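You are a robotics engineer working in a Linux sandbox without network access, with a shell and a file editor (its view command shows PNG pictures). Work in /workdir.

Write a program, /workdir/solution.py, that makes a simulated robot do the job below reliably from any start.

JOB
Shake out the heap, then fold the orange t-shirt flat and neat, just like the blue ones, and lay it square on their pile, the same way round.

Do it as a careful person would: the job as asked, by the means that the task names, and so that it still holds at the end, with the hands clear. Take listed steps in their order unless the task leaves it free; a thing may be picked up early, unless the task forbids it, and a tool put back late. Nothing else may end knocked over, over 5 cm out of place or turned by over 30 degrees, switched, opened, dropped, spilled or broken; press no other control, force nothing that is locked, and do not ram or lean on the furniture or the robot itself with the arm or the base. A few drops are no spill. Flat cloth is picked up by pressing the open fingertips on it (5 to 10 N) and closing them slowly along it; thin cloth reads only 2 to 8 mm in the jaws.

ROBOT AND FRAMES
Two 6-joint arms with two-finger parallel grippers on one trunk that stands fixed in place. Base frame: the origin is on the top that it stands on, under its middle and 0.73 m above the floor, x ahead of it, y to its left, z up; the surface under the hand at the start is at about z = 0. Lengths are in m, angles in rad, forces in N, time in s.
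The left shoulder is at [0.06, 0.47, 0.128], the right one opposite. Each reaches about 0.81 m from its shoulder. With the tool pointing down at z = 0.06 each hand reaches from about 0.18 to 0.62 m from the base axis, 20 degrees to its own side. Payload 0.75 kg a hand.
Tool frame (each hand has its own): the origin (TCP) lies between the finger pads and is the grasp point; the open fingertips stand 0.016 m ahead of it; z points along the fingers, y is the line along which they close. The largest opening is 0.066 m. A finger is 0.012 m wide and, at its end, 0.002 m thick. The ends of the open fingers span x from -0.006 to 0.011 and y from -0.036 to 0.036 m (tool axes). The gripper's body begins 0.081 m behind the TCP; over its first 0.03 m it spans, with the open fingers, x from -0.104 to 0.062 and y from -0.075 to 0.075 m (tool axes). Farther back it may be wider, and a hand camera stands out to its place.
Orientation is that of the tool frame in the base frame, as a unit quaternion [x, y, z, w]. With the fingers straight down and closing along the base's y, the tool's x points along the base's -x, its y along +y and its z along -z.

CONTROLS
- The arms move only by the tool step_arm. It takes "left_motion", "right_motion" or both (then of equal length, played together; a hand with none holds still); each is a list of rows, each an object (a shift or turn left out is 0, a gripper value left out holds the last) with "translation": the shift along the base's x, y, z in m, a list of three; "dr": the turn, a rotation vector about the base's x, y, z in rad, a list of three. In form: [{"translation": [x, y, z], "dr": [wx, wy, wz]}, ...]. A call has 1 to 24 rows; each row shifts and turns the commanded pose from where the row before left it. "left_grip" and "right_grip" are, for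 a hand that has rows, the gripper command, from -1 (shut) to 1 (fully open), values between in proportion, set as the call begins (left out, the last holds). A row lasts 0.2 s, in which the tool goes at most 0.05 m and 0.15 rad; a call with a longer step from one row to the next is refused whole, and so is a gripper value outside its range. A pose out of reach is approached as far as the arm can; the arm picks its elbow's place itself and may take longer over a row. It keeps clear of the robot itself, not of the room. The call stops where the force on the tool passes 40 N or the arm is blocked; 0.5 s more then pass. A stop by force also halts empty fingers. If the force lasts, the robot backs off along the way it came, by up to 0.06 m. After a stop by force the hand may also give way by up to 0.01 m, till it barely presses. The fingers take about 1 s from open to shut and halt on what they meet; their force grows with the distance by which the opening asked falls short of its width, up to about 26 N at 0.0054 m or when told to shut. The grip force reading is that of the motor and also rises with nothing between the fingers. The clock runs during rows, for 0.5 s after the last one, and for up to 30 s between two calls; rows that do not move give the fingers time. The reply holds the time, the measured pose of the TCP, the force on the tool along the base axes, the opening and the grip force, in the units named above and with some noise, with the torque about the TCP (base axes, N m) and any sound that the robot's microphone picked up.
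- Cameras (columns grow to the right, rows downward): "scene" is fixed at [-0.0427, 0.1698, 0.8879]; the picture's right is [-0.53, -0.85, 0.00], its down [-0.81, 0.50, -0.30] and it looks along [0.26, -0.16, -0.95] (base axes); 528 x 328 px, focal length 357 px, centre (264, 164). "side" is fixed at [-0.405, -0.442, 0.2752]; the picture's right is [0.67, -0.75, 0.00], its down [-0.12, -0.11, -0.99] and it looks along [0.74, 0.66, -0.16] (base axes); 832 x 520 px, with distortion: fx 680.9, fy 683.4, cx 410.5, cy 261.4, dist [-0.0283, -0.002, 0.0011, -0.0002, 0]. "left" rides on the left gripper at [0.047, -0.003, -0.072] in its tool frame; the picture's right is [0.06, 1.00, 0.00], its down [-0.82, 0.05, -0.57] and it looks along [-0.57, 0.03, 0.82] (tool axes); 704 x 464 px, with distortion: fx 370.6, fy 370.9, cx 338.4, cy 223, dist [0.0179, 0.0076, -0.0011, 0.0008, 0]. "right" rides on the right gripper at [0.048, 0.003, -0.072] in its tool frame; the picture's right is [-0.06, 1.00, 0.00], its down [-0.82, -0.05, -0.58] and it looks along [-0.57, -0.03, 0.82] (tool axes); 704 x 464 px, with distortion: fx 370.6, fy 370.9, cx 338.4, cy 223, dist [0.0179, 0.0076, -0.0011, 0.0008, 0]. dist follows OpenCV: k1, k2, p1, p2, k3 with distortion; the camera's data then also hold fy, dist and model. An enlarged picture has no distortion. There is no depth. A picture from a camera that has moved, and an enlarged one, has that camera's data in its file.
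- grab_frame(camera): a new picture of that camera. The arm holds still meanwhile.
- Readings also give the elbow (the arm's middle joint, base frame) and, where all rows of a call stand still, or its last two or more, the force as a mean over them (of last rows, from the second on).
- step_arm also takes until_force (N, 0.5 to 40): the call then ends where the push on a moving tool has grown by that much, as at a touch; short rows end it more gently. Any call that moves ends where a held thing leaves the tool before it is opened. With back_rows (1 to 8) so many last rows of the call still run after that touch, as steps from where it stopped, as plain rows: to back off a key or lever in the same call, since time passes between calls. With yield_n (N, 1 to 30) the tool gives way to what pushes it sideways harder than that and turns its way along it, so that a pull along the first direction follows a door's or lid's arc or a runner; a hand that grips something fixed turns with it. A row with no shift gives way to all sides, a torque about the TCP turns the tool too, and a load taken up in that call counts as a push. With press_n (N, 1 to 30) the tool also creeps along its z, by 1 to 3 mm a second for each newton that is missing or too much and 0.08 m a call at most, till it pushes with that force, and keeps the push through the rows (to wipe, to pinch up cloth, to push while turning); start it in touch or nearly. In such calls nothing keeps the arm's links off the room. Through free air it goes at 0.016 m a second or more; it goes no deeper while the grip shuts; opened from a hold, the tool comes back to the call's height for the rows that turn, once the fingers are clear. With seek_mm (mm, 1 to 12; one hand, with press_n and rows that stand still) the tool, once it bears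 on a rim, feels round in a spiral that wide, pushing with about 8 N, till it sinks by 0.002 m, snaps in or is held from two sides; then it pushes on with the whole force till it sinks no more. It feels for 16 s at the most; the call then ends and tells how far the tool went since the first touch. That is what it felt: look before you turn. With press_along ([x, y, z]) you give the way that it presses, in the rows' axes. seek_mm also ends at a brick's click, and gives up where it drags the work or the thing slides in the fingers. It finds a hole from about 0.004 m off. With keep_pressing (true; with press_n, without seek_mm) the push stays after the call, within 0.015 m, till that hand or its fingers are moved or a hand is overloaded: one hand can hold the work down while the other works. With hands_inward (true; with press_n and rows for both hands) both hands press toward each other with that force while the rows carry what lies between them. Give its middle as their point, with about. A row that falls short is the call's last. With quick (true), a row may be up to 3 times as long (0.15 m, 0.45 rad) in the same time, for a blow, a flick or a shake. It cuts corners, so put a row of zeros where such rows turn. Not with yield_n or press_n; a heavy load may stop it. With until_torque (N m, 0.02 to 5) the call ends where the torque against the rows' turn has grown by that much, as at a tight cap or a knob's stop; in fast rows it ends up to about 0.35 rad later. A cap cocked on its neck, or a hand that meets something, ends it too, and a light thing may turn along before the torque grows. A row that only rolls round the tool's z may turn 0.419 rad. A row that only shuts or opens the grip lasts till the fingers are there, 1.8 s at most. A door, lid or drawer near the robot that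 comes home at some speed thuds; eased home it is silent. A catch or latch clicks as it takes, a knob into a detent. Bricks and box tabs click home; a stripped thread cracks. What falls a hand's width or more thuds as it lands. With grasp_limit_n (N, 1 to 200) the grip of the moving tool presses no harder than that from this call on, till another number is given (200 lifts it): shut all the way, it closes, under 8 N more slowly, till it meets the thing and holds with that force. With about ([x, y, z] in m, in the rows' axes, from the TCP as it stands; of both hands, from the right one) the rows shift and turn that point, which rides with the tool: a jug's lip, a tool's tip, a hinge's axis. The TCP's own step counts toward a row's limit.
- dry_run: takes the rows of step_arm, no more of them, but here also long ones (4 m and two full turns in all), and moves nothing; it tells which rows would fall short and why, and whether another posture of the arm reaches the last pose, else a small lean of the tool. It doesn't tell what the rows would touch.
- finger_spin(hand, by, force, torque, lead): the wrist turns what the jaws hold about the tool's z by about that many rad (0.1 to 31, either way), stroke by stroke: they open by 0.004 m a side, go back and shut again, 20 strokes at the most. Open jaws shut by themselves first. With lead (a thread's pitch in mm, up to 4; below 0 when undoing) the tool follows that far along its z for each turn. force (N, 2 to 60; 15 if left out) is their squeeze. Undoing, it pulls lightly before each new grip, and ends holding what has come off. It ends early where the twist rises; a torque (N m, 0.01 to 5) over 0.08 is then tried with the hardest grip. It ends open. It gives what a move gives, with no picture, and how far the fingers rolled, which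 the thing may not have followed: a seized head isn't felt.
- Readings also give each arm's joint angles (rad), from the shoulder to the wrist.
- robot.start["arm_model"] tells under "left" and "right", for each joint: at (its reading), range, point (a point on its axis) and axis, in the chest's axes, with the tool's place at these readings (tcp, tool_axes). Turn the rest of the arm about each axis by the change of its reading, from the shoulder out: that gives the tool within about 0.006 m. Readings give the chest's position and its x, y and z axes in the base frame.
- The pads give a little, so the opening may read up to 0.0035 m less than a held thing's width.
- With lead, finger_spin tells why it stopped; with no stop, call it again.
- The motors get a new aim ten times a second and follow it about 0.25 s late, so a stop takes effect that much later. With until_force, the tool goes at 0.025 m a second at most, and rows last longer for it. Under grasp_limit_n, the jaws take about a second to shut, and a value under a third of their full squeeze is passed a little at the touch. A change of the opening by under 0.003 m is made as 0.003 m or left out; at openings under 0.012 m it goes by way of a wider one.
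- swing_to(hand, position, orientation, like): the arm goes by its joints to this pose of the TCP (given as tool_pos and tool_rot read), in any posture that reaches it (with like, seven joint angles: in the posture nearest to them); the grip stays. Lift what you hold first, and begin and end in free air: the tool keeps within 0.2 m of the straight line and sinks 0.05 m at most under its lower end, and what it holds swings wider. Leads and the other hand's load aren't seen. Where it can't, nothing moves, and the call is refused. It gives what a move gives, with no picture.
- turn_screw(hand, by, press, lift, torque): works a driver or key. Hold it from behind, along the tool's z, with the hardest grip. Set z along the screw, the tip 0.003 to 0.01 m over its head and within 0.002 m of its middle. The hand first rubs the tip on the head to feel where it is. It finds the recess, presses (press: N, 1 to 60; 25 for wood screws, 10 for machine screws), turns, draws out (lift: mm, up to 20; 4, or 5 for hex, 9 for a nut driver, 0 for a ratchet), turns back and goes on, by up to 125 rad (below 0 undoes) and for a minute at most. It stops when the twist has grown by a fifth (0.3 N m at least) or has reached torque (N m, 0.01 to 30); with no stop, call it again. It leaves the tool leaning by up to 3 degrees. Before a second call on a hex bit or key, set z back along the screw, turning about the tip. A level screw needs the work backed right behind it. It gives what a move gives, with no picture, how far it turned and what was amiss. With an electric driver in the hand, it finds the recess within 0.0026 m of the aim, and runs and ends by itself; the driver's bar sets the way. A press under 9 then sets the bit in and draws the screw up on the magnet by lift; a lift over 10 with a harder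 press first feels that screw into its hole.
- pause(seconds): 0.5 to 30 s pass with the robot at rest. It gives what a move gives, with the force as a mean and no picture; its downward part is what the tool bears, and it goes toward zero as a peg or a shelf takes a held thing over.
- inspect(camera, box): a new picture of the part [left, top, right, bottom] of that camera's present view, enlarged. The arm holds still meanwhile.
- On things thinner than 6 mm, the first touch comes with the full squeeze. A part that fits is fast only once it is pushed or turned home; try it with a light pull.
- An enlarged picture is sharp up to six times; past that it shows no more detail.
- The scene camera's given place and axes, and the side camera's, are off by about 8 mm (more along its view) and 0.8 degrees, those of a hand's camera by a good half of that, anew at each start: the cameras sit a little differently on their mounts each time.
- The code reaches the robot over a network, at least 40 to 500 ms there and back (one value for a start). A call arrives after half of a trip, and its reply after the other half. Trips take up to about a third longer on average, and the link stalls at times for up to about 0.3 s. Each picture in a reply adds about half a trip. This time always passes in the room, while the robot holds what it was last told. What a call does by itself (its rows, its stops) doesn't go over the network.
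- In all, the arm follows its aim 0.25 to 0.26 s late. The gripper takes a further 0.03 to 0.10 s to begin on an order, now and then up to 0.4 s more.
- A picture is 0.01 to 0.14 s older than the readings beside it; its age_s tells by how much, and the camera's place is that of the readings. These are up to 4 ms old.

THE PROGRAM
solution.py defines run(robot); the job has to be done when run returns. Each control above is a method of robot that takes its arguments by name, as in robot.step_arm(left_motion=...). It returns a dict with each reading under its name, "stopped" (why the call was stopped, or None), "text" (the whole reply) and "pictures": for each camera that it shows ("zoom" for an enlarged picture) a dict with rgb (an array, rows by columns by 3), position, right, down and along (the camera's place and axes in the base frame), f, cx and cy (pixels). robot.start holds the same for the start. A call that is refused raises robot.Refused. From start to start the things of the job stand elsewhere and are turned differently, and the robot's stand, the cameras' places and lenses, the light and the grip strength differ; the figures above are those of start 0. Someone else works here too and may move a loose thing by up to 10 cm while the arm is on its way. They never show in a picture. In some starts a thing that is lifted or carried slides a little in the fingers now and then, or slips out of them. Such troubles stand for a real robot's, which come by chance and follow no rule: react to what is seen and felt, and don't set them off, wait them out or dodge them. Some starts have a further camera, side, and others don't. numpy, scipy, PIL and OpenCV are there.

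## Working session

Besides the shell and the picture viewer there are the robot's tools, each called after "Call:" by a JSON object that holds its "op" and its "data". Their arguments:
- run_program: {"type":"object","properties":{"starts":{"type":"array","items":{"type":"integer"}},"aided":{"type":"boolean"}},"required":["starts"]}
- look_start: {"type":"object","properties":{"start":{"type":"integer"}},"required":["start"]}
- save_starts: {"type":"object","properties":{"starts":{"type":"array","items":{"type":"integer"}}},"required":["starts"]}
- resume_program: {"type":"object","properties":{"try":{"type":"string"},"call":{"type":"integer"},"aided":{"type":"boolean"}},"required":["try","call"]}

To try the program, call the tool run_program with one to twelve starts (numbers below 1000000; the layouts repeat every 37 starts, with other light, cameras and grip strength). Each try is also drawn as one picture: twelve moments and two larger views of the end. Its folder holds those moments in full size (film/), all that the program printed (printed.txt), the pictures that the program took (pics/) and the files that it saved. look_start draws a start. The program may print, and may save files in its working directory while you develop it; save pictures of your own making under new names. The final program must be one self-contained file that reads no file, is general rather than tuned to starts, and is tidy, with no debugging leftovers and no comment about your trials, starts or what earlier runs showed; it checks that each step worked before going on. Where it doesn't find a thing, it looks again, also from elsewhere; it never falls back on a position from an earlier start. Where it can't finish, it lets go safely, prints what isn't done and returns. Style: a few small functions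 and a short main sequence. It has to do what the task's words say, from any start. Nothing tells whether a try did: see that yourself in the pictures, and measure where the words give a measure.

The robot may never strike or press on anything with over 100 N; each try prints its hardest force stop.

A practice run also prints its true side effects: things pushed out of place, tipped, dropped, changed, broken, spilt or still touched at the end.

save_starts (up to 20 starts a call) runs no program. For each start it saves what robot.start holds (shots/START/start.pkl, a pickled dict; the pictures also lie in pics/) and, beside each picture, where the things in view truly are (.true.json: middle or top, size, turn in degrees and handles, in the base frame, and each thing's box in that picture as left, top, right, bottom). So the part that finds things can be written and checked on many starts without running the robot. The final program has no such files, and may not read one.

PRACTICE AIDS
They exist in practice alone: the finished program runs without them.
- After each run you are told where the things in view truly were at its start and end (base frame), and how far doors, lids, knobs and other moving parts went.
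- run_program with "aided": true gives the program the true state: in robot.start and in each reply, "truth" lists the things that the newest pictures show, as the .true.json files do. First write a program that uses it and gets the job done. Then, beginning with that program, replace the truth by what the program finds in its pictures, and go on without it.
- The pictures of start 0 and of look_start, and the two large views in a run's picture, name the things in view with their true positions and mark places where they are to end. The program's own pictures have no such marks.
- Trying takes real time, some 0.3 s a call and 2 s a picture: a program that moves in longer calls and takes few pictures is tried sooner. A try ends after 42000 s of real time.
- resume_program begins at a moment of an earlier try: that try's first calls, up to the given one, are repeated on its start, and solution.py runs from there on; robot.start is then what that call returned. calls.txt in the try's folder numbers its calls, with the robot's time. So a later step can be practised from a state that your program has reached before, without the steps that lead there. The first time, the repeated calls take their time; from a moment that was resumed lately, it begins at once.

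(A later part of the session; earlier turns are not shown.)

```bash
cd /workdir && cat solution.py | sed -n 520,960p
```

```text
        shifts = np.stack(np.meshgrid(steps, steps), -1).reshape(-1, 2)
        wrong = (sample(cloth, GRID[known][::3] - offset - shifts[:, None]) != found[known][::3]).mean(1)
        best = np.argmin(wrong + 30 * np.sum(shifts ** 2, 1))
        slant = (xy + offset - pic["position"][:2]) / (pic["position"][2] - z)  # aslant, raised cloth seems farther
        doubt = np.clip(norm(slant) - 0.7, 0, 1) * (shifts[best] @ slant) / (slant @ slant)
        if wrong[best] < 0.2:
            self.offset[hand] = np.clip(offset + shifts[best] - doubt * slant, -0.05, 0.05)

    def sight_warily(self, hand, xy, cloth):
        """Sight, but keep to the usual offset where the new one strays, as it does on cloth draped over something."""
        self.sight(hand, xy, cloth)
        self.sightings[hand].append(self.offset[hand])
        usual = np.median(self.sightings[hand], 0)
        if norm(self.offset[hand] - usual) > STRAY[hand]:
            self.offset[hand] = usual

    # Poses.

    def pose(self, hand, xy, z, yaw=None, tilt=(0, 0)):
        tip = at(xy + self.offset[hand], z)
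        if SIDE[hand] * tip[1] < 0:
            tip[0] = max(tip[0], PAST_POLE)
        return np.array([*tip, *within_reach(tip - SHOULDER[hand], yaw, tilt)])

    def over(self, hand, spot, z, back=0.0):
        xy, yaw, *tilt = spot
        pose = self.pose(hand, xy, z, yaw, *tilt)
        if reach(hand, xy + self.offset[hand]) > 0.59:  # only fingers that close across their lean both meet the table
            level = self.pose(hand, xy, z)[3]
            pose = self.pose(hand, xy, z, level + np.pi * np.fix((pose[3] - level) / 2.2), *tilt)
        return reachable(hand, moved(pose, -back * fingers(pose[4:])))

    def withdrawn(self, hand, by):
        return moved(self.aim[hand], -by * fingers(self.aim[hand][4:]))

    def shifted(self, hand, by):
        return reachable(hand, moved(self.aim[hand], by))

    def parked(self, hand):
        return self.pose(hand, (0.29, 0.42 * SIDE[hand]), 0.18)

    # Moves.

    def call(self, rows, ends, gap, **options):
        """Play the rows, which lead to the poses ends, and keep track of the poses that the arms then aim at."""
        grips = {} if gap is None else {h + "_grip": 2 * gap / FULL_GAP - 1 for h in rows}
        try:
            self.now = self.robot.step_arm(**{h + "_motion": r for h, r in rows.items()}, **grips, **options)
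        except self.robot.Refused as refusal:
            raise Setback(refusal) from refusal
        pressed = np.array(options.get("press_along", (0, 0, 0)))
        for h in ends:
            pose = self.measured(h)
            ends[h] = moved(ends[h], ((pose - ends[h])[:3] @ pressed + 0.006) * pressed)
            sag = 0.01 if rows[h][-1]["translation"][2] < -0.01 else 0.05  # friction holds a rising arm low
            lag = np.clip(ends[h] - pose, (-0.01, -0.01, -0.01, -0.1, -0.1, -0.1), (0.01, 0.01, sag, 0.1, 0.1, 0.1))
            self.aim[h] = pose if self.now["stopped"] else pose + lag
        require(not self.now["stopped"], self.now["stopped"])
        require(all(norm((ends[h] - self.aim[h])[:2]) < 0.03 for h in ends), "an arm fell short of its aim")

    def go(self, paths, gap=None, step=0.049, **options):
        """Lead each hand through its list of poses, the hands keeping time with each other."""
        rows, poses = {h: [] for h in paths}, {h: [self.aim[h]] for h in paths}
        for i in range(max(map(len, paths.values()))):
            legs = {h: (poses[h][-1], path[min(i, len(path) - 1)]) for h, path in paths.items()}
            longest = 8 * norm([steps_between(*leg, 8) for leg in legs.values()], axis=3).max((0, 2))
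            count = 1 + int(max(longest / (step, max(0.145, 3 * step))))
            for h, leg in legs.items():
                rows[h] += [{"translation": d.tolist(), "dr": w.tolist()} for d, w in zip(*steps_between(*leg, count))]
                poses[h] += list(np.linspace(*leg, count + 1)[1:])
        if step > 0.05:
            options["quick"] = True
        for i in range(0, max(map(len, rows.values())), 24):
            self.call({h: rows[h][i:i + 24] for h in paths}, {h: poses[h][:i + 25][-1] for h in paths}, gap, **options)

    def insist(self, paths, *how):
        """Go; where a stretched or hemmed-in arm cuts the move short, repeat its last legs."""
        for rest in (0, -2):
            with suppress(Setback):
                return self.go({h: path[rest:] for h, path in paths.items()}, *how)
        self.go({h: [self.shifted(h, (0, 0, 0.03)), path[-1]] for h, path in paths.items()}, *how)

    def carry(self, paths, **options):
        self.go(paths, **options)
        require(all(map(self.holds, paths)), "the cloth slipped from the fingers")

    def settle(self, poses):
        """Make up for what the soft joints have left of the way to these poses."""
        with suppress(Setback):
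            for _ in range(4):
                rest = {h: np.clip(pose - self.measured(h), -0.02, 0.02)[:3] for h, pose in poses.items()}
                strained = any(norm(self.now[h + "_ft_force"]) > 30 for h in poses)
                if strained or np.abs(list(rest.values())).max() < 0.004:
                    break
                self.go({h: 2 * [moved(self.aim[h], rest[h])] for h in poses})

    def hover(self, spots, gap, z=0.0):
        self.go({h: [self.over(h, s, z + up, 0.05) for up in (0.07, 0.025)] for h, s in spots.items()}, gap, 0.07)

    def press(self, paths, gap=None, step=0.049, force=6):
        self.go(paths, gap, step, press_n=force, press_along=[0, 0, -1])

    def touch(self, spots, z=0.0):
        """Press the open fingertips on the spots."""
        for slack in (0.0, 0.01):
            low = {h: z + slack + np.interp(reach(h, s[0]), (0.55, 0.72), (0.004, 0.022)) for h, s in spots.items()}
            down = {h: [self.over(h, s, low[h] + up) for up in [0.012] + 6 * [0]] for h, s in spots.items()}
            with suppress(Setback):
                self.go({h: [self.over(h, s, low[h] + 0.03)] for h, s in spots.items()})
                return self.press(down)

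    def creep(self, goals):
        """Slide the fingertips along the table to these places."""
        for move in (partial(self.press, force=3), self.go, self.go):
            paths = {h: [self.shifted(h, at(xy + self.offset[h] - self.aim[h][:2], 0.002))] for h, xy in goals.items()}
            with suppress(Setback):
                return move(paths, step=0.0035)

    # Holding cloth.

    def pinch(self, spots, z=0.0):
        """Touch the spots and close the fingers; True if all hold cloth."""
        self.touch(spots, z)
        for _ in range(2):
            with suppress(Setback):
                self.press({h: [self.withdrawn(h, 0.0004 * i) for i in range(1, 6)] for h in spots}, 0)
                if all(self.now[h + "_gripper_force"] > 8 for h in spots):
                    break
        return all(map(self.holds, spots))

    def take(self, spots, cloth, gap=0.036, least=0.001):
        """Pinch the cloth at each hand's spot, and again where the jaws hold less than least. True if that works."""
        for _ in range(3):
            self.hover(spots, gap)
            for h, spot in spots.items():
                self.sight_warily(h, spot[0], cloth)
            self.pinch(spots)
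            spots = {h: (further_in(cloth, s[0], 0.004), *s[1:]) for h, s in spots.items() if not self.holds(h, least)}
            if not spots:
                return True
            self.go({h: [self.withdrawn(h, by) for by in (0.005, 0.012)] for h in spots}, gap)
        return False

    def tauten(self):
        """Draw the hands apart until the cloth between them is taut."""
        across = heading(direction(self.apart()))
        with suppress(Setback):
            self.go({h: [moved(self.aim[h], 0.01 * SIDE[h] * across)] for h in HANDS})
            self.go({"left": 20 * [self.aim["left"]]}, press_n=5, press_along=at(across, 0).tolist())

    def let_go(self, hands=HANDS, gap=0.035, brush=None):
        """Open the fingers and draw them back, or on by the shift brush to wipe the held edge flat; then park."""
        paths = {}
        for h in hands:
            back = -fingers(self.aim[h][4:])
            clear = 0.04 * back if brush is None else at(brush, 0.012)
            way = 0.001 * back, 0.002 * back, clear / 2, clear, clear + 0.01 * back + (0, 0, 0.06)
            paths[h] = [self.shifted(h, by) for by in way] + [self.parked(h)]
        self.insist(paths, gap, 0.09)

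    def slip_out(self, hands, z, gap=0.027):
        """Open the hands at the height z and draw their lower fingers out from under the cloth; then park."""
        def drawn(h, by, up):
            return self.shifted(h, at(-by * heading(direction(self.aim[h][4:])), up))
        with suppress(Setback):
            self.go({h: 2 * [drawn(h, 0, z - self.aim[h][2])] for h in hands})
        way = (0, 0.001), (0, 0.002), (0, 0.003), (0.075, 0.028)
        self.insist({h: [drawn(h, by, up) for by, up in way] for h in hands}, gap, 0.02)
        self.let_go(hands, gap)

    def start_over(self):
        """Park the empty hands; bring what the others hold to the middle of the table and let it go."""
        def to_middle(h):
            lifted = self.shifted(h, (0, 0, max(0, 0.3 - self.aim[h][2])))
            return [lifted] + [self.pose(h, (0.22, 0.14 * SIDE[h]), z) for z in (0.4, 0.12)]
        full, empty = ([h for h in HANDS if self.holds(h) == state] for state in (True, False))
        if empty:
            with suppress(Setback):
                self.let_go(empty)
        if full:
            with suppress(Setback):
                self.go({h: to_middle(h) for h in full})
            with suppress(Setback):
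                self.let_go(full)


# ---------------------------------------------------------------- shaking out

def trail(arms, table, hand, length):
    """Let the shirt hang from one hand and draw it out on the table toward that hand's side."""
    top = min(length - 0.33, 0.06)
    end = 0.2 - length if length < 0.5 else -0.33
    way = (-0.08, 0.3), (top, length + 0.03), (top - 0.05, length - 0.05), (-0.2, 0.15), (end, 0.13)
    path = [arms.pose(hand, (table.lane + 0.04 * (y < -0.3), -y * SIDE[hand]), z) for y, z in way]
    arms.carry({hand: path}, step=0.07)


def loosen(arms, table):
    """Pick up the heap by its middle, be it on the table or on the pile, and draw it out. Returns the hand used."""
    xy = GRID.reshape(-1, 2)[np.argmax(depth_in(table.look()[0]))]
    on_table = sample(table.free, xy)
    if not on_table:
        camera = arms.robot.start["pictures"]["scene"]["position"]
        xy = xy + (camera[:2] - xy) * (PILE_TOP + 0.02) / camera[2]
    hand = "right" if on_table and reach("right", xy) < 0.7 else min(HANDS, key=lambda h: reach(h, xy))
    for z in (0.05, 0) if on_table else (0.062, 0.056):
        arms.hover({hand: (xy, None)}, 0.04, z)
        if arms.pinch({hand: (xy, None)}, z):
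            break
    arms.carry({hand: [arms.shifted(hand, (0, 0, 0.22))]})
    trail(arms, table, hand, 0.38)
    arms.let_go([hand])
    return hand


def take_far_tip(arms, table, hand, origin):
    """Pinch that end of the cloth which is farthest from origin."""
    for _ in range(3):
        cloth, _ = table.look()
        part = cloth & table.can_pinch(hand, GRID)
        require(part.any(), "the shirt is out of reach")
        xy = further_in(part, GRID[part][norm(GRID[part] - origin, axis=1).argmax()], 0.016)
        if arms.holds(OTHER[hand]):
            require(norm(xy - arms.tip(OTHER[hand])[:2]) > 0.25, "the shirt hangs bunched up")
        if arms.take({hand: (xy, None)}, cloth, 0.04):
            return
        arms.let_go([hand])
    raise Setback("the end of the shirt could not be picked up")


def open_hold(table, cloth, fit, hand, hold):
    """How badly this hold on the flat shirt lies for the hand (1 is too bad), and the place to pinch for it."""
    (d,), (normal,) = past_fold(fit, hold[None])
    doubled = abs(d.item()) * (sample(PATTERN, hold - 2 * d * normal + MAP_MIDDLE) > -0.01)
    buried = abs(sample(depth_in(cloth), placed(fit, RIM[norm(RIM - hold, axis=1) < 0.06]))).mean()
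    xy, miss = table.hold_near(cloth, hand, placed(fit, hold[None])[0])
    return 5 * (doubled + buried + miss) + 1.5 * max(0, reach(hand, xy) - 0.55), xy


def take_known_end(arms, table, cloth, view, twisted):
    """Pinch an end by which shaking brings the hem to the left hand. Returns the hand used, or None.

    A twisted shirt is hung from a sleeve, which lets its front and back fall in line."""
    fit, error = fit_shirt(cloth, table.hidden(cloth, view))
    hem, shoulder = BY_SHOULDER
    choices = [("left", hem, 0.2), ("right", shoulder, 0.25), ("left", hem, 0.8)]
    if twisted:
        choices.insert(0, ("right", SLEEVE_TOP, 0.5))
    for hand, hold, most in choices:
        trouble, xy = min((open_hold(table, cloth, fit, hand, hold * (side, 1)) for side in (1, -1)), key=itemgetter(0))
        if error < 1.25 and trouble < most:
            if arms.take({hand: (xy, None)}, cloth, 0.04):
                return hand
            arms.let_go([hand])
    return None


def lean_back(xy):
    """A tilt that keeps the wrist out in front while the fingertips come close to the robot."""
    return np.clip((xy[0] - 0.1) / HAND_LENGTH, -0.45, 0), 0


def shake_and_lay(arms, ends, far_end, angle):
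    """Shake the shirt and draw it onto the table against the heading angle, from far_end to the hands' ends."""
    away = heading(angle)

    def hanging(h, ahead, above):
        drop = (far_end - ends[h]) @ away
        return at(ends[h] + (drop + ahead) * away, drop + above)

    def lead(way, step):
        arms.carry({h: [arms.pose(h, p[:2], p[2], angle - SIDE[h] * np.pi / 2, lean_back(p)) for p in way(h)]
                    for h in HANDS}, step=step)
    run_up = max((ahead for ahead in np.arange(-0.2, 0.11, 0.01)
                  if all(norm(hanging(h, ahead, 0.04) - SHOULDER[h]) < 0.75 for h in HANDS)), default=-0.2)
    arms.carry({h: [arms.shifted(h, (-0.15 * max(arms.tip(h)[0] - 0.15, 0), 0, 0.1))] for h in HANDS})
    lead(lambda h: [hanging(h, run_up - 0.16, 0.06)], 0.07)
    lead(lambda h: [hanging(h, run_up - 0.09 - 0.08 * i, 0.09 - 0.05 * i) for i in (0, 1, 0, 1, 0)], 0.13)
    lead(lambda h: [hanging(h, run_up, 0.04), hanging(h, run_up, 0.02),
                    at(ends[h] + 0.05 * away, 0.06), at(ends[h], 0.03)], 0.049)


def put_down(arms):
    arms.go({h: [moved(arms.aim[h], at(0.05 * (arms.between() - arms.tip(h)), -0.018))] for h in HANDS})
    arms.let_go()


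def shake_out(arms, table, twisted):
    """Go hand over hand to two far ends of the shirt, shake it between them and lay it down."""
    site, (cloth, view) = table.shaking_site, table.look()
    if area(cloth & table.free) < 0.05:
        hand = loosen(arms, table)
        take_far_tip(arms, table, hand, (table.lane, 0.4 * SIDE[hand]))
    elif not (hand := take_known_end(arms, table, cloth, view, twisted)):
        hand = "right"
        take_far_tip(arms, table, hand, (-0.5, 0))
    trail(arms, table, hand, 0.53)
    take_far_tip(arms, table, OTHER[hand], (table.lane, 0.4 * SIDE[hand]))
    span = min(0.52, norm(arms.apart()) + 0.45 * arms.tip(hand)[2])
    shake_and_lay(arms, {h: site.point(-0.11, SIDE[h] * span / 2) for h in HANDS}, site.point(0.24, 0), site.angle)
    put_down(arms)


# ---------------------------------------------------------------- laying flat

def open_side(table, cloth, fit, holds):
    """How badly these two holds lie for the two hands, and the hands' spots."""
    troubles, (left, right) = zip(*(open_hold(table, cloth, fit, *pair) for pair in zip(HANDS, holds)))
    crowded = norm(left - right) < norm(holds[0] - holds[1]) - 0.06 or left[1] < right[1] - 0.15
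    return sum(troubles) + crowded, {"left": (left, direction(right - left)), "right": (right, direction(left - right))}


def take_side(arms, table, site):
    """Pinch a side of the shirt at its hem and shoulder; of one laid at a site, the far side. True if that works."""
    for _ in range(2):
        cloth, view = table.look()
        if area(cloth) < 0.07:
            break
        hidden = table.hidden(cloth, view) | (site.local(GRID)[..., 0] < -0.08 if site else False)
        fit, error = fit_shirt(cloth, hidden, site)
        sides = [open_side(table, cloth, fit, BY_SHOULDER * (side, 1)) for side in ((1,) if site else (1, -1))]
        trouble, spots = min(sides, key=itemgetter(0))
        if error > (1.9 if site else 1.25) or trouble > 1:
            break
        if arms.take(spots, cloth):
            return True
        arms.let_go()
    return False


def lay_sideways(arms, site, pinched, slant):
    """Shake the shirt, its held side drawn taut from the length pinched, and lay it at the site.

    By slant, the hem is held higher, so that the shoulders do not roll in."""
    ends = np.array([site.point(0.02 - a, b) for a, b in BY_SHOULDER])
    full = norm(ends[0] - ends[1])
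    ends = ends.mean(0) + np.clip(full, pinched + 0.01, pinched + 0.028) / full * (ends - ends.mean(0))
    shake_and_lay(arms, dict(zip(HANDS, ends)), site.point(0.265, -0.128), site.angle - slant)


def lay_to_fold(arms, table, tolerance):
    """Lay down the shirt that is held by one side. Returns where it lies, and whether flat on its front."""
    site, pinched, slant = table.folding_site, norm(arms.apart()), 0.03
    for _ in range(2):
        lay_sideways(arms, site, pinched, slant)
        cloth, view = table.look()
        hidden = table.hidden(cloth, view) | (site.local(GRID)[..., 0] < -0.1)
        fit, error = fit_shirt(cloth, hidden, site)
        laid, (rumpled, at_hem) = Site(fit[:2], fit[2]), flaw(cloth, hidden, fit, error)
        astray = max(norm(laid.local(arms.tip(h)[:2]) - (0.02 - a, b)) for h, (a, b) in zip(HANDS, BY_SHOULDER))
        foldable = astray < 0.075 and pinched > 0.38 - 0.02 * tolerance and not shows_print(view, cloth)
        if not foldable or not tolerance < rumpled < 2.5:
            break
        slant += -0.06 if at_hem else 0.08
    return laid, foldable and rumpled < tolerance


# ---------------------------------------------------------------- folding

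def crease(table, site, sign):
    """The line (slope and distance from the middle) of the folded edge on one side of the shirt, or None."""
    cloth, view = table.look()
    a, b = (site.local(edge_points(cloth, table.hidden(cloth, view))) - (0.005, 0)).T  # a raised edge seems farther off
    on = (abs(sign * a - 0.11) < 0.045) & (abs(b - 0.02) < 0.19)
    return stats.theilslopes(sign * a[on], b[on], method="joint")[:2] if on.sum() > 6 and np.ptp(b[on]) > 0.08 else None


def flap_pose(arms, site, sign, hand, a, b, z, turn):
    """The pose of a hand that holds a side of the shirt, turned over by turn, above the place (a, b) of its site."""
    xy = site.point(sign * a, b)
    lean = sign * max(0.19 * turn, sign * lean_back(xy)[0])
    return arms.pose(hand, xy, z, site.angle - SIDE[hand] * np.pi / 2, lean * heading(site.angle))


def adjust_flap(arms, table, site, ends, sign, line):
    """Move the hands on from their ends until the crease is seen to lie on the line."""
    least = {h: end[0] + 0.012 for h, end in ends.items()}  # a narrower flap springs open
    for _ in range(3):
        found = crease(table, site, sign)
        if not found:
            return
        excess = {h: np.clip(np.polyval(found, 0.8 * b) - line, (a - least[h]) / 1.6, 0.02)
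                  for h, (a, b) in ends.items()}
        if max(map(abs, excess.values())) < 0.004:
            return
        ends = {h: end - (1.6 * excess[h], 0) for h, end in ends.items()}
        arms.carry({h: [flap_pose(arms, site, sign, h, *ends[h], z, np.pi) for z in (0.03, 0.016, 0.016)]
                    for h in HANDS})


def fold_side(arms, table, site, holds, sign, line):
    """Turn the held side of the shirt (the far one if sign is 1) over, to crease at the distance line."""
    ends, paths = {}, {}
    for h, held, taken_up in zip(HANDS, holds[:, 0], (0.022, 0.033 if holds is BY_SLEEVE else 0.022)):
        a, b = site.local(arms.tip(h)[:2])
        flap = min(held, abs(a) + 0.04) - line
        ends[h] = np.array([line - flap + taken_up, b])
        paths[h] = [flap_pose(arms, site, sign, h, np.interp(np.cos(turn), (-1, 1), (ends[h][0], abs(a))), b,
                              0.016 + 0.6 * flap * np.sin(turn), turn) for turn in np.linspace(0, np.pi, 6)[1:]]
    arms.carry(paths, step=0.045)
    adjust_flap(arms, table, site, ends, sign, line)
    arms.let_go(brush=-sign * 0.035 * heading(site.angle))


def fold_far_side(arms, table, site, tolerance):
    """Fold in the second side, unless the shirt shows itself rumpled. Returns where it then lies, or None."""
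    for _ in range(3):
        cloth, view = table.look()
        hidden = table.hidden(cloth, view)
        fit, error = fit_shirt(cloth, hidden, site, NEAR_CREASE)
        site, excess = Site(fit[:2], fit[2]), fit[4] - NEAR_CREASE
        trouble, spots = open_side(table, cloth, fit, BY_SLEEVE)
        if trouble > 1 or max(flaw(cloth, hidden, fit, error)[0], abs(excess) / 0.012) > tolerance + 0.35:
            break
        if arms.take(spots, cloth):
            fold_side(arms, table, site, BY_SLEEVE, 1, FAR_CREASE - 0.4 * excess)
            return site
        arms.let_go()
    return None


def spread_and_fold_sides(arms, table):
    """Shake the shirt and turn it over until it lies flat on its front, then fold in both sides. Returns its site."""
    site, turns = None, 0
    for tolerance in np.linspace(0.6, 1.5, 22):
        if turns == 5 or not take_side(arms, table, site):
            require(arms.now["time_s"] < LAST_SHAKE, "the shirt did not come to lie flat in time")
            shake_out(arms, table, twisted=turns > 2)
            site, turns = None, 0
            continue
        turns += 1
        site, flat = lay_to_fold(arms, table, tolerance)
        if not flat:
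            put_down(arms)
            continue
        fold_side(arms, table, site, BY_SHOULDER, -1, NEAR_CREASE)
        strip = fold_far_side(arms, table, site, tolerance)
        if strip:
            return strip
    raise Setback("the shirt would not lie flat")
```

```bash
cd /workdir && cat solution.py | sed -n 960,1310p
```

```text
def slide(arms, hand, site, goal, place=(0, 0), z=0.0):
    """Press the open fingers on the shirt, at this place of its site, and slide it to the goal."""
    turn, xy = goal.angle - site.angle, site.point(*place)
    spots = {hand: (xy, direction(xy - SHOULDER[hand][:2]) - turn / 2)}
    arms.hover(spots, FULL_GAP, z)
    arms.touch(spots, z + 0.004)
    height, yaw = arms.aim[hand][2:4]
    arms.press({hand: [arms.pose(hand, goal.point(*place), height, yaw + turn)]}, step=0.02)
    arms.let_go([hand], FULL_GAP)


def hem_tilts(site, left_pitch, right_pitch):
    """Tilts by which the hands at the hem's two corners keep clear of each other."""
    return dict(zip(HANDS, turned(np.array([(-0.45, left_pitch), (0.1, right_pitch)]), site.angle)))


def lead_hem(arms, site, way, tilts):
    """Carry the hem through a list of (both hands' places in the site's axes, height)."""
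    paths = {h: [arms.pose(h, site.point(*places[i]), z, site.angle, tilts[h]) for places, z in way]
             for i, h in enumerate(HANDS)}
    arms.carry(paths, step=0.045)
    arms.settle({h: path[-1] for h, path in paths.items()})


def way_to_shoulder(table, site, hold, length):
    """The way from the left hand's hold to the shoulder on that side; where that is not in view, by the length."""
    cloth, view = table.look()
    shoulder, way = corner(cloth, site, 1, -1, (0.039, 0.058)), np.array([-0.008, 0.118 - length])
    in_view = sample(depth_in(view.any(2)), site.point(*shoulder)) > 0.05
    return np.clip(shoulder - hold, way - (0.04, 0.015), way + (0.04, 0.01)) if in_view else way


def fold_in_half(arms, table, site):
    """Slide the hem to where both hands reach it, draw the shirt back by it, and lay it on the shoulders."""
    goal, back = Site((0.21, -0.135) - arms.offset["right"], 0.04), (0, 0.18)
    slide(arms, "right", site, goal, (0, -0.13))
    cloth, _ = table.look()
    site, (width, length) = squared(cloth, goal)
    require(0.19 < width < 0.24 and length > 0.45, "the sides are not folded in neatly")

    holds = {h: corner(cloth, site, SIDE[h], 1, (0.024, 0.018)) for h in HANDS}
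    spots = {h: (site.point(*holds[h]), site.angle, tilt) for h, tilt in hem_tilts(site, -0.12, -0.12).items()}
    require(arms.take(spots, cloth, 0.045, 0.0015), "the hem could not be picked up")
    taken = np.array([site.local(arms.tip(h)[:2]) for h in HANDS])
    drawn = taken + back
    lead_hem(arms, site, [(taken + (0, 0.03), 0.04), (drawn, 0.06)], hem_tilts(site, -0.2, -0.12))

    way = way_to_shoulder(table, site, holds["left"] + back, length)
    wider = sum(SIDE[h] * (holds[h] - corner(cloth, site, SIDE[h], -1, (0.028, 0.058)))[0] for h in HANDS)
    ends = drawn[0] + way + turned(drawn - drawn[0], direction(way) + np.pi / 2)
    ends[1, 0] += np.clip(wider + 0.01, 0.017, 0.03)  # a slack hem lets the front come taut when the sides are gripped
    arc = (0.2, 0.15), (0.5, 0.17), (0.78, 0.135), (0.95, 0.07), (1, 0.022)
    lead_hem(arms, site, [(drawn + part * (ends - drawn), z) for part, z in arc], hem_tilts(site, -0.35, 0.6))
    arms.let_go(brush=site.point(0, -0.035) - site.middle)
    return site


# ---------------------------------------------------------------- finding the pile

Pile = namedtuple("Pile", "site seen size")  # its site for the hands, and its site and size as seen from above


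def survey(arms, xy):
    """The left hand's picture from above xy; rolled over and leaning out, its camera looks straight down."""
    yaw = direction(xy - SHOULDER["left"][:2]) + WRIST_ROLL
    pose = arms.pose("left", xy - arms.offset["left"] + 0.04 * heading(yaw), 0.42, yaw, -0.76 * heading(yaw))
    arms.go({"left": 2 * [pose]}, FULL_GAP, 0.1)
    return arms.frame("left")


def pile_from_above(arms):
    """The site and size of the top blue shirt in the left hand's view; the second axis points to the collar."""
    for angle in (-0.5, 0.1, -1.1):
        xy = SHOULDER["left"][:2] + 0.53 * heading(angle)
        for _ in range(4):
            view = top_view(survey(arms, xy), PILE_TOP - 0.005)
            top = largest(blue(view))
            if area(top) < 0.008:
                break
            seen, size = bulk(top, Site(xy, 0.0))
            if norm(seen.middle - xy) < 0.015 and 0.03 < area(top) < 0.07:
                seams = ndimage.gaussian_gradient_magnitude(np.log(channels(view)[2] + 1), 1.5)
                ways = [seen._replace(angle=seen.angle + turn * np.pi / 2) for turn in (-1, 0, 1, 2)]
                return max(ways, key=lambda way: seams[disc(way.point(0, 0.055), 0.03)].mean()), size + TAPER
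            xy = seen.middle
    raise Setback("the blue pile was not found")


def pile_from_close_by(arms, seen):
    """The pile's site for the hands, measured at two corners of the pile that was seen from above."""
    kept, arms.offset["left"] = arms.offset["left"], np.zeros(2)
    top = filled(np.array([seen.point(*q) for q in np.vstack([FOLDED, FOLDED[::-1] * (-1, 1)])]))
    corners = {}
    for i, turn, z in (3, -0.8, 0.1), (3, -0.8, 0.055), (1, 0.3, 0.055):
        xy, yaw = seen.point(*FOLDED[i]), seen.angle + turn
        short_of_it = xy - (0.02 + 0.5 * z) * heading(yaw)
        arms.go({"left": [arms.pose("left", short_of_it, PILE_TOP + up, yaw) for up in (0.13, z)]}, step=0.07)
        arms.sight("left", xy, top, blue, PILE_TOP - 0.005)
        corners[i] = xy + arms.offset["left"]
    arms.go({"left": [arms.shifted("left", (0, 0, 0.06)), arms.parked("left")]}, step=0.09)
    arms.offset["left"] = kept
    angle = seen.angle + direction(turned(corners[1] - corners[3], -seen.angle)) - direction(FOLDED[1] - FOLDED[3])
    return Site(corners[3] - turned(FOLDED[3], angle), angle)


# ---------------------------------------------------------------- onto the pile

def turn_collar_away(arms, table, site, pile):
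    """Slide the folded shirt round to where each hand gets at one side, the left one clear of the pile."""
    choices = [Site(p[:2], p[2]) for p in np.linspace((0.245, -0.04, 1.78), (0.16, -0.205, 2.0), 18)]
    middle, angle = min(choices, key=lambda choice: max(pile.local(choice.point(0.196, -0.185))[0], -0.16))
    goal = Site(middle - arms.offset["right"], angle)
    for _ in range(3):
        site, _ = squared(table.look()[0], site)
        if abs(site.angle - goal.angle) < 0.14:
            break
        slide(arms, "right", site, goal)
        site = goal
    return site


def side_grip(hand, middle, across, turn, dip, grip=(0, 0)):
    """The pose of a hand that has one side of the folded shirt between its fingers, the shirt turned over by turn.

    The fingertips are at grip (outward, toward the fold) from middle."""
    inward = at(-SIDE[hand] * heading(across), 0)
    to_fold = at(np.cos(turn) * heading(across + np.pi / 2), -np.sin(turn))
    tip, (c, s) = middle - grip[0] * inward + grip[1] * to_fold, heading(SKEW[hand])
    ahead = c * inward + s * to_fold
    lean = (np.arccos(-ahead[2]) - dip) * heading(direction(ahead))
    tilt = np.array(within_reach(tip - SHOULDER[hand], None, lean)[1:])
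    yaw = direction(tilted(-tilt).apply(SIDE[hand] * (c * to_fold - s * inward)))
    return np.array([*tip, np.unwrap([across + SIDE[hand] * (np.pi / 2 - turn), yaw])[1], *tilt])


def spot_fingers(arms, cloth, z, within):
    """Correct the hands' offsets by where the tips of their upper fingers, at the height z, show against the cloth."""
    view = top_view(arms.frame("scene"), z)
    notches = grown(grown(largest(orange(view) & grown(cloth, 0.04)), 0.03), -0.034) & ~orange(view)
    for h in HANDS:
        ahead = heading(direction(arms.aim[h][4:]))
        tip = arms.tip(h)[:2] + 0.27 * (arms.now[h + "_finger_gap"] - 0.013) * ahead
        finger = GRID[notches & disc(tip, within)]
        if len(finger) > 15 and sample(depth_in(view.any(2)), tip) > 0.035:
            arms.offset[h] = arms.offset[h] + tip - finger[np.argsort(finger @ ahead)[-10:]].mean(0)


def scoop(arms, cloth, edges, across, least):
    """Slide each hand's lower finger, the way it points, under an edge of the folded shirt, and close on it.

    True if the jaws hold that much at least."""
    def place(h, depth, toward_fold=0.0):
        toward_fold += np.interp(depth, (0.018, 0.041, 0.055), (-0.023 * np.tan(SKEW[h]), 0, 0.01))
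        return edges[h] + turned(np.array([-SIDE[h] * depth, toward_fold]), across)

    def spots(*where):
        poses = {h: side_grip(h, at(edges[h], 0.02), across, 0, STEEP) for h in HANDS}
        return {h: (place(h, *where), pose[3], pose[4:]) for h, pose in poses.items()}
    above = {h: [arms.over(h, spot, z) for z in (0.11, 0.062)] for h, spot in spots(0.055, 0.04).items()}
    arms.go(above, 0, 0.07)
    arms.settle({h: path[-1] for h, path in above.items()})
    spot_fingers(arms, cloth, 0.062, 0.05)
    arms.hover(spots(-0.012), 0.05, 0.021)
    arms.touch(spots(-0.012), 0.021)
    for depth in (0.018, 0.03):
        arms.creep({h: place(h, depth) for h in HANDS})
        spot_fingers(arms, cloth, 0.044, 0.03)
    hands = HANDS
    for depth in (0.041, 0.055):
        arms.creep({h: place(h, depth) for h in hands})
        arms.go({h: 5 * [arms.aim[h]] for h in hands}, 0)
        hands = [h for h in hands if not arms.holds(h, least)]
        if not hands:
            return True
        arms.go({h: 3 * [arms.shifted(h, (0, 0, 0.003))] for h in hands}, 0.05)
    return False


class Load:
    """The folded shirt between both hands. It is led through stations (x, y, z, across, turn), as for side_grip."""

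    def __init__(self, arms, across, drops):
        """Lift the gripped sides off the table and draw them taut; drops are the hands' distances from the fold."""
        to_fold, way = heading(across + np.pi / 2), [(0, 0.036, STEEP), (0.015, 0.087, LEVEL)]
        arms.carry({h: [side_grip(h, at(arms.measured(h)[:2] + by * to_fold, z), across, 0, dip) for by, z, dip in way]
                    for h in HANDS}, step=0.012)
        arms.tauten()
        arms.offset = {h: np.zeros(2) for h in HANDS}
        span = norm(arms.apart())
        uneven = np.arcsin((drops["right"] - drops["left"]) / span)
        self.arms, self.drop = arms, (drops["left"] + drops["right"]) / 2
        self.lifted = Site(arms.between()[:2], direction(arms.apart()) - uneven)
        self.grips = {h: (span / 2 - 0.004) * heading(SIDE[h] * uneven) for h in HANDS}

    def pose(self, hand, station):
        *middle, across, turn = station
        return side_grip(hand, middle, across, min(turn, np.pi) if hand == "left" else turn, LEVEL, self.grips[hand])

    def shortfall(self, station):
        """By how much the station lies beyond the right hand's reach."""
        arm = self.pose("right", station)[:3] - SHOULDER["right"]
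        return np.pad(arm[:2], (0, 3)) * max(0, 1 - FARTHEST / norm(arm))

    def lead(self, *stations):
        """Carry the shirt as near through the stations as the arms get. Returns the hands' last poses."""
        paths = {h: [self.pose(h, s - self.shortfall(s)) for s in stations] for h in HANDS}
        for rest in (0, -1, -1):  # a stretched arm may cut a move short
            with suppress(Setback):
                self.arms.carry({h: path[rest:] for h, path in paths.items()}, step=0.04)
                return {h: path[-1] for h, path in paths.items()}
            require(all(map(self.arms.holds, HANDS)), "the folded shirt slipped from the fingers")
        raise Setback("the arms did not get to the pile")


def take_shoulders(arms, table, site):
    """Grip all layers at both sides of the folded shirt, just short of its hem. Returns it as a Load."""
    for least in (0.0057, 0.0045):
        cloth, _ = table.look()
        site, size = squared(cloth, site)
        require(all(abs(size - (0.215, 0.255)) < 0.025), "the shirt is not folded to the size of the others")
        across, b = site.angle % np.pi, np.clip(2 * size[1] - 0.445, 0.065, 0.09) - size[1] / 2
        row = GRID[cloth & (abs(site.local(GRID)[..., 1] - b) < 0.01)]
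        edges = {h: site.point(site.local(row[np.argmax(SIDE[h] * row @ heading(across))])[0], b) for h in HANDS}
        if scoop(arms, cloth, edges, across, least):
            return Load(arms, across, {h: size[1] / 2 - 0.015 - site.local(arms.tip(h)[:2])[1] for h in HANDS})
        arms.slip_out(HANDS, 0.035, 0.036)
    raise Setback("the folded shirt could not be picked up")


def lay_on_pile(arms, load, pile):
    """Let the shirt hang from its shoulders and draw it onto the pile, the fold first, which brings its front up."""
    def rising(b, *rest):
        return [*load.lifted.point(0, b), *rest]

    def landing(ahead, up, turn):
        return [*pile.point(0.004, (1 - ahead) * load.drop - 0.11), PILE_TOP + up * load.drop, pile.angle - 0.02, turn]
    hanging, end = rising(0, 0.1 + load.drop, 1.45, 1.7), landing(0, 0.22, np.pi)
    falls_short = norm(load.shortfall(end)) > 0.015  # then the left hand goes the last bit alone
    load.lead(rising(0.01, 0.13, load.lifted.angle, 0.6), rising(0.03, 0.2, min(load.lifted.angle, 1.7), 1.25), hanging)
    load.lead(*np.linspace(hanging, landing(0.9, 1.25, 1.9), 5)[1:])
    beyond = min(3.95, 1.85 + WRIST_ROLL + arms.now["right_joint angles"][-1])
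    load.lead(landing(0.9, 1.25, 2.6), landing(0.9, 1.25, beyond))  # this tips a drooping collar back off the chest
    arms.settle(load.lead(landing(1, 1.25, 2.6), landing(1.1, 1.2, 2)))
    last = landing(0, 0.33, np.pi) if falls_short else end
    arms.settle(load.lead(landing(1.08, 0.95, 2.05), landing(0.6, 0.7, 2.4), landing(0.2, 0.45, 2.9), last))
    if falls_short:
        arms.slip_out(["right"], PILE_TOP + 0.058)
        arms.carry({"left": [moved(load.pose("left", end), (0, 0, 0.01))]}, step=0.01)
        arms.settle({"left": load.pose("left", end)})
    arms.slip_out(["left"] if falls_short else HANDS, PILE_TOP + 0.058)


# ---------------------------------------------------------------- checking the result

def collar_offset(pic, site):
    """How far beside the middle of the folded shirt the arc of the collar's seam lies."""
    log = ndimage.gaussian_filter(np.log(pic["rgb"][..., 1] + 1.0), 0.6)
    on_cloth = ndimage.binary_erosion(orange(pic["rgb"]), iterations=3)
    seams = ndimage.maximum_filter(ndimage.grey_closing(log, 7) - log, 3) * on_cloth
    ranges = np.arange(-0.06, 0.061, CELL), np.arange(0.03, 0.071, CELL), np.arange(0.046, 0.065, 0.006)
    guesses = np.array(list(product(*ranges)))
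    lowest, radii = guesses[:, None, :2], guesses[:, None, 2:]
    arcs = site.middle + turned(lowest + radii * ((0, 1) - heading(np.linspace(0.55, np.pi - 0.55, 31))), site.angle)
    u, v = project(pic, np.insert(arcs, 2, ON_PILE, -1)).T - 0.5
    return abs(guesses[np.percentile(ndimage.map_coordinates(seams, (v, u), order=1), 20, axis=0).argmax(), 0])


def untidiness(pic, view, cloth, site):
    """How wrinkled the folded shirt is, or how far off its middle the collar or the print lies; about 1 will do."""
    sun, places = chest_print(view, cloth), site.local(GRID)
    chest = grown(cloth, -0.016) & ~grown(sun, 0.008) & ~disc(site.point(0, 0.11), 0.08)
    shoulders = grown(cloth, -0.022) & (places[..., 1] > 0.03)
    print_offset = norm((places[sun].mean(0) - (0, -0.068)) * (1, 0.6))
    return max(wrinkles(view, chest) / 0.038, wrinkles(view, shoulders) / 0.056,
               print_offset / 0.022, collar_offset(pic, site) / 0.018)


def inspect_pile(arms, pile):
    """Look at the shirt from above. Returns its site, how far its edges are off the pile's, and whether it is neat."""
    pic = survey(arms, pile.seen.middle)
    arms.go({"left": [arms.parked("left")]}, step=0.1)
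    view = top_view(pic, ON_PILE)
    cloth = grown(grown(largest(orange(view)), 0.06), -0.06)  # with the print, which may show pale
    require(area(cloth) > 0.03 and shows_print(view, cloth), "the shirt does not lie face up on the pile")
    site, size = bulk(cloth, pile.seen)
    off_size, sticks_out = abs(size - pile.size), np.max(abs(site.local(GRID[cloth])) - size / 2)
    off_edges = max(abs(pile.seen.local(site.middle)) + off_size / 2) + 0.05 * abs(site.angle - pile.seen.angle)
    covers = area(largest(blue(view))) < 0.009
    square = max(off_size) < 0.019 and sticks_out < 0.016 and area(cloth) > 0.9 * size.prod()
    standard = np.interp(arms.now["time_s"] / LAST_ATTEMPT, (0.4, 1), (0.87, 1.15))  # strict while time is left
    return site, off_edges if covers else np.inf, square and untidiness(pic, view, cloth, site) < standard


def square_up(arms, pile, misses):
    """Slide the shirt until its edges lie on those of the pile. How far off it was laid is added to misses."""
    middle, angle = pile.site
    for slides, most in enumerate((0.018, 0.02, 0.022)):
        site, off_edges, neat = inspect_pile(arms, pile)
        shift, turn = site.middle - pile.seen.middle, site.angle - pile.seen.angle
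        if slides == 0:
            misses.append(np.clip([*shift, turn], (-0.02, -0.02, -0.1), (0.02, 0.02, 0.1)))
        if off_edges < most and abs(turn) < 6 * most:
            require(neat, "the shirt on the pile is not neat")
            return
        if slides < 2:
            scale = 1 / max(norm(shift), 0.012)
            beyond = Site(middle - 0.017 * scale * shift, angle - 0.5 * turn)  # the arm and the layers give
            leading = (0.05, 0.02) * site.local(pile.seen.middle) * scale  # pulled, the cloth does not ruck up
            slide(arms, "left", Site(middle + shift, angle + turn), beyond, leading, PILE_TOP + 0.006)
    raise Setback("the shirt is not square on the pile")


# ---------------------------------------------------------------- the job

def attempt(arms, table, misses):
    strip = spread_and_fold_sides(arms, table)
    folded = fold_in_half(arms, table, strip)
    seen, size = pile_from_above(arms)
    pile = Pile(pile_from_close_by(arms, seen), seen, size)
    *shift, turn = 0.5 * np.sum(misses, 0)
    goal = Site(pile.site.middle - shift, pile.site.angle - turn)
    load = take_shoulders(arms, table, turn_collar_away(arms, table, folded, goal))
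    lay_on_pile(arms, load, goal)
    square_up(arms, pile, misses)


def run(robot):
    arms, table, misses, setbacks = Arms(robot), None, [np.zeros(3)], []
    with suppress(Setback):
        arms.go({h: [arms.pose(h, (0.3, 0.52 * SIDE[h]), 0.24)] for h in HANDS})  # out of the scene camera's view
    while len(setbacks) < 20 and arms.now["time_s"] < LAST_ATTEMPT:
        try:
            table = table or Table(arms)
            if len(setbacks) > 1 and setbacks[-1] == setbacks[-2]:
                loosen(arms, table)
            attempt(arms, table, misses)
            print("Done: the orange shirt lies folded on the pile.")
            return
        except (Setback, ValueError, IndexError) as setback:  # the last two: too little was seen to measure
            print("Setback:", setback)
            setbacks.append(str(setback))
            arms.start_over()
    print("Not done: the orange shirt does not lie neatly folded on the pile.")
```

```bash
cd /workdir && nproc && time timeout 300 python3 dev/meas.py 052; cat dev/meas.py; cat dev/meas2.py; ls -l --time-style=full-iso runs/052_*/film.png runs/051_*/film.png
```

```text
2
/workdir/runs/052_start167878 no survey
179566  edges L R fold collar [-16 -74  -4 -18] size diff bulk [-79 -24] full [-77 -17] turn -21.2 stick [12  9] (blue [15  9] ) collar 16 wr 0.048 fill 0.97 blue [197 248]
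2185    edges L R fold collar [ -6  -6 -10  -5] size diff bulk [0 0] full [-5  4] turn -2.9 stick [ 4 13] (blue [9 4] ) collar 16 wr 0.022 fill 1.0 blue [197 223]
249769  edges L R fold collar [-2  6 -2 10] size diff bulk [11  7] full [ 8 13] turn 1.7 stick [ 5 15] (blue [8 4] ) collar 2 wr 0.02 fill 0.99 blue [194 219]
282350  edges L R fold collar [-15   5  10   7] size diff bulk [ 20 -10] full [22 -4] turn 1.1 stick [ 8 12] (blue [6 6] ) collar 4 wr 0.032 fill 0.97 blue [197 226]
390044  edges L R fold collar [-2  6 -9  3] size diff bulk [ 6 11] full [ 7 13] turn 1.7 stick [11  9] (blue [10  4] ) collar 2 wr 0.022 fill 1.0 blue [192 215]
427617  edges L R fold collar [-15  14  -1   3] size diff bulk [22  4] full [26  5] turn -3.4 stick [ 8 12] (blue [6 5] ) collar 0 wr 0.017 fill 1.0 blue [197 225]
434040  edges L R fold collar [-8  5 -2  4] size diff bulk [11 -2] full [12  3] turn 4.0 stick [11 12] (blue [9 4] ) collar 6 wr 0.017 fill 1.01 blue [197 223]
508365  edges L R fold collar [1 6 3 9] size diff bulk [9 2] full [3 4] turn 2.9 stick [ 3 12] (blue [9 4] ) collar 2 wr 0.028 fill 1.0 blue [200 225]
538486  edges L R fold collar [10 10  1 12] size diff bulk [0 8] full [ 0 11] turn -0.6 stick [ 8 11] (blue [8 4] ) collar 8 wr 0.019 fill 1.0 blue [193 217]
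571567  edges L R fold collar [ 0  2 -1  6] size diff bulk [-1  8] full [0 9] turn -2.9 stick [ 7 11] (blue [6 5] ) collar 2 wr 0.019 fill 1.0 blue [193 218]
838528  edges L R fold collar [-2 -8 -3  8] size diff bulk [-2  2] full [-8  8] turn 2.9 stick [ 3 12] (blue [10  4] ) collar 6 wr 0.024 fill 1.01 blue [195 219]
"""meas.py RUN: final orange outline against the top blue outline, both from the left hand's survey pictures"""
import sys,glob; sys.path.insert(0,'/workdir/dev')
import viz,cv2,numpy as np
from final import *
num=lambda s:int(s.split('/')[-1].split('_')[0])
ims=[];L=[]
for d in sorted(glob.glob(f'/workdir/runs/{sys.argv[1]}_*')):
    ps=sorted(glob.glob(d+'/pics/*_left.png'),key=num)
    pic=viz.load(ps[-1]); view=top_view(pic,ON_PILE); cloth=grown(grown(largest(orange(view)),0.03),-0.03)
    if pic['position'][2]<0.3 or area(cloth)<0.02: print(d,'no survey'); continue
    for p in ps[::-1]:
        b=viz.load(p)
        if b['position'][2]>0.3:
            top=largest(blue(top_view(b,PILE_TOP-0.005)))
            if area(top)>0.035: break
    s0,_=bulk(cloth,Site(GRID[cloth].mean(0),0.8))
    bs,bsize=bulk(top,s0); os_,osize=bulk(cloth,bs)
    ext=lambda m,s,q:np.percentile(s.local(GRID[m]),q,axis=0)
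    e=(ext(cloth,bs,(0.3,99.7))-ext(top,bs,(0.3,99.7))).T.ravel()
    full=np.ptp(ext(cloth,os_,(0.3,99.7)),axis=0)-np.ptp(ext(top,bs,(0.3,99.7)),axis=0)
    stick=np.max(abs(os_.local(GRID[cloth]))-osize/2,0); bstick=np.max(abs(bs.local(GRID[top]))-bsize/2,0)
    sun=chest_print(view,cloth); places=os_.local(GRID)
    chest=grown(cloth,-0.016)&~grown(sun,0.008)&~disc(os_.point(0,0.11),0.08)
    mm=lambda v:np.rint(1000*np.array(v)).astype(int)
    print(d.split('start')[-1].ljust(7),'edges L R fold collar',mm(e),'size diff bulk',mm(osize-bsize),'full',mm(full),'turn',round(np.degrees(os_.angle-bs.angle),1),'stick',mm(stick),'(blue',mm(bstick),') collar',mm(collar_offset(pic,os_)),'wr',round(wrinkles(view,chest),3),'fill',round(area(cloth)/osize.prod(),2),'blue',mm(bsize))
    a,c=np.meshgrid(np.arange(-0.17,0.17,0.00085),np.arange(0.17,-0.17,-0.00085)); P=bs.middle+turned(np.stack([a,c],-1),bs.angle)
    uv=project(pic,np.insert(P,2,ON_PILE,-1)).astype('f4')-0.5
    im=cv2.remap(pic['rgb'][:,:,::-1].copy(),uv[...,0],uv[...,1],cv2.INTER_CUBIC); m=sample(top,P); im[m&~ndimage.binary_erosion(m)]=(255,255,0)
    ims.append(im); L.append(d.split('start')[-1])
viz.sheet(ims,4,'/workdir/pics/m0.png',labels=L)
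"""meas2.py RUN: every inspection of the pile"""
import sys,glob; sys.path.insert(0,'/workdir/dev')
import viz,cv2,numpy as np,json
from final import *
num=lambda s:int(s.split('/')[-1].split('_')[0])
ims=[];L=[];W=280
mm=lambda v:np.rint(1000*np.array(v)).astype(int)
for d in sorted(glob.glob(f'/workdir/runs/{sys.argv[1]}_*')):
    top=None
    for p in sorted(glob.glob(d+'/pics/*_left.png'),key=num):
        j=json.load(open(p[:-4]+'.json'))
        if j['position'][2]<0.4 or j['along'][2]>-0.9 or j['position'][0]<0.4: continue
        pic=viz.load(p); t=largest(blue(top_view(pic,PILE_TOP-0.005)))
        if area(t)>0.035: top=t; bs,bsize=bulk(top,Site(GRID[top].mean(0),0.8)); continue
        view=top_view(pic,ON_PILE); cloth=grown(grown(largest(orange(view)),0.06),-0.06)
        if top is None or area(cloth)<0.02: continue
        os_,osize=bulk(cloth,bs)
        ext=lambda m,s,q:np.percentile(s.local(GRID[m]),q,axis=0)
        e=(ext(cloth,bs,(0.3,99.7))-ext(top,bs,(0.3,99.7))).T.ravel()
        stick=np.max(abs(os_.local(GRID[cloth]))-osize/2,0)
        sun=chest_print(view,cloth); places=os_.local(GRID)
        chest=grown(cloth,-0.016)&~grown(sun,0.008)&~disc(os_.point(0,0.11),0.08); sh=grown(cloth,-0.022)&(places[...,1]>0.03)
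        turn=os_.angle-bs.angle; off=max(abs(bs.local(os_.middle))+abs(osize-PILE_SIZE)/2)+0.05*abs(turn)
        name=d.split('start')[-1]+'#%d'%num(p)
        print(name.ljust(11),'edges',mm(e),'mid',mm(bs.local(os_.middle)),'off',mm(off),'size',mm(osize-PILE_SIZE),mm(osize-bsize),'turn',round(turn,2),'stick',mm(stick),'collar',mm(collar_offset(pic,os_)),'wr',mm([wrinkles(view,chest),wrinkles(view,sh)]),'sun',mm(places[sun].mean(0)-(0,-0.068)),is_neat(view,cloth,os_,osize))
        a,c=np.meshgrid(np.linspace(-0.16,0.16,W),np.linspace(0.16,-0.16,W)); P=bs.middle+turned(np.stack([a,c],-1),bs.angle)
        uv=project(pic,np.insert(P,2,ON_PILE,-1)).astype('f4')-0.5
        im=cv2.remap(pic['rgb'][:,:,::-1].copy(),uv[...,0],uv[...,1],cv2.INTER_CUBIC); m=sample(top,P); im[m&~ndimage.binary_erosion(m)]=(255,255,0)
        ims.append(im); L.append(name)
viz.sheet(ims,7,'/workdir/pics/m0.png',labels=L)
-rw-r--r-- 1 agent agent 1361533 1970-01-01 00:00:00.000000000 +0000 runs/051_start114595/film.png
-rw-r--r-- 1 agent agent 1488532 1970-01-01 00:00:00.000000000 +0000 runs/051_start15223/film.png
-rw-r--r-- 1 agent agent 1607949 1970-01-01 00:00:00.000000000 +0000 runs/051_start193409/film.png
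-rw-r--r-- 1 agent agent 1519078 1970-01-01 00:00:00.000000000 +0000 runs/051_start339146/film.png
-rw-r--r-- 1 agent agent 1467523 1970-01-01 00:00:00.000000000 +0000 runs/051_start419131/film.png
-rw-r--r-- 1 agent agent 1431873 1970-01-01 00:00:00.000000000 +0000 runs/051_start426810/film.png
-rw-r--r-- 1 agent agent 1527428 1970-01-01 00:00:00.000000000 +0000 runs/051_start487593/film.png
-rw-r--r-- 1 agent agent 1489536 1970-01-01 00:00:00.000000000 +0000 runs/051_start657118/film.png
-rw-r--r-- 1 agent agent 1495668 1970-01-01 00:00:00.000000000 +0000 runs/051_start688015/film.png
-rw-r--r-- 1 agent agent 1517309 1970-01-01 00:00:00.000000000 +0000 runs/051_start84446/film.png
-rw-r--r-- 1 agent agent 1554592 1970-01-01 00:00:00.000000000 +0000 runs/051_start846031/film.png
-rw-r--r-- 1 agent agent 1504848 1970-01-01 00:00:00.000000000 +0000 runs/051_start973076/film.png
-rw-r--r-- 1 agent agent 1576287 1970-01-01 00:00:00.000000000 +0000 runs/052_start167878/film.png
-rw-r--r-- 1 agent agent 1539065 1970-01-01 00:00:00.000000000 +0000 runs/052_start179566/film.png
-rw-r--r-- 1 agent agent 1518976 1970-01-01 00:00:00.000000000 +0000 runs/052_start2185/film.png
-rw-r--r-- 1 agent agent 1555454 1970-01-01 00:00:00.000000000 +0000 runs/052_start249769/film.png
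-rw-r--r-- 1 agent agent 1504199 1970-01-01 00:00:00.000000000 +0000 runs/052_start282350/film.png
-rw-r--r-- 1 agent agent 1324552 1970-01-01 00:00:00.000000000 +0000 runs/052_start390044/film.png
-rw-r--r-- 1 agent agent 1478035 1970-01-01 00:00:00.000000000 +0000 runs/052_start427617/film.png
-rw-r--r-- 1 agent agent 1512642 1970-01-01 00:00:00.000000000 +0000 runs/052_start434040/film.png
-rw-r--r-- 1 agent agent 1468225 1970-01-01 00:00:00.000000000 +0000 runs/052_start508365/film.png
-rw-r--r-- 1 agent agent 1574780 1970-01-01 00:00:00.000000000 +0000 runs/052_start538486/film.png
-rw-r--r-- 1 agent agent 1436945 1970-01-01 00:00:00.000000000 +0000 runs/052_start571567/film.png
-rw-r--r-- 1 agent agent 1506052 1970-01-01 00:00:00.000000000 +0000 runs/052_start838528/film.png
real	0m4.742s
user	0m4.115s
sys	0m0.408s
```

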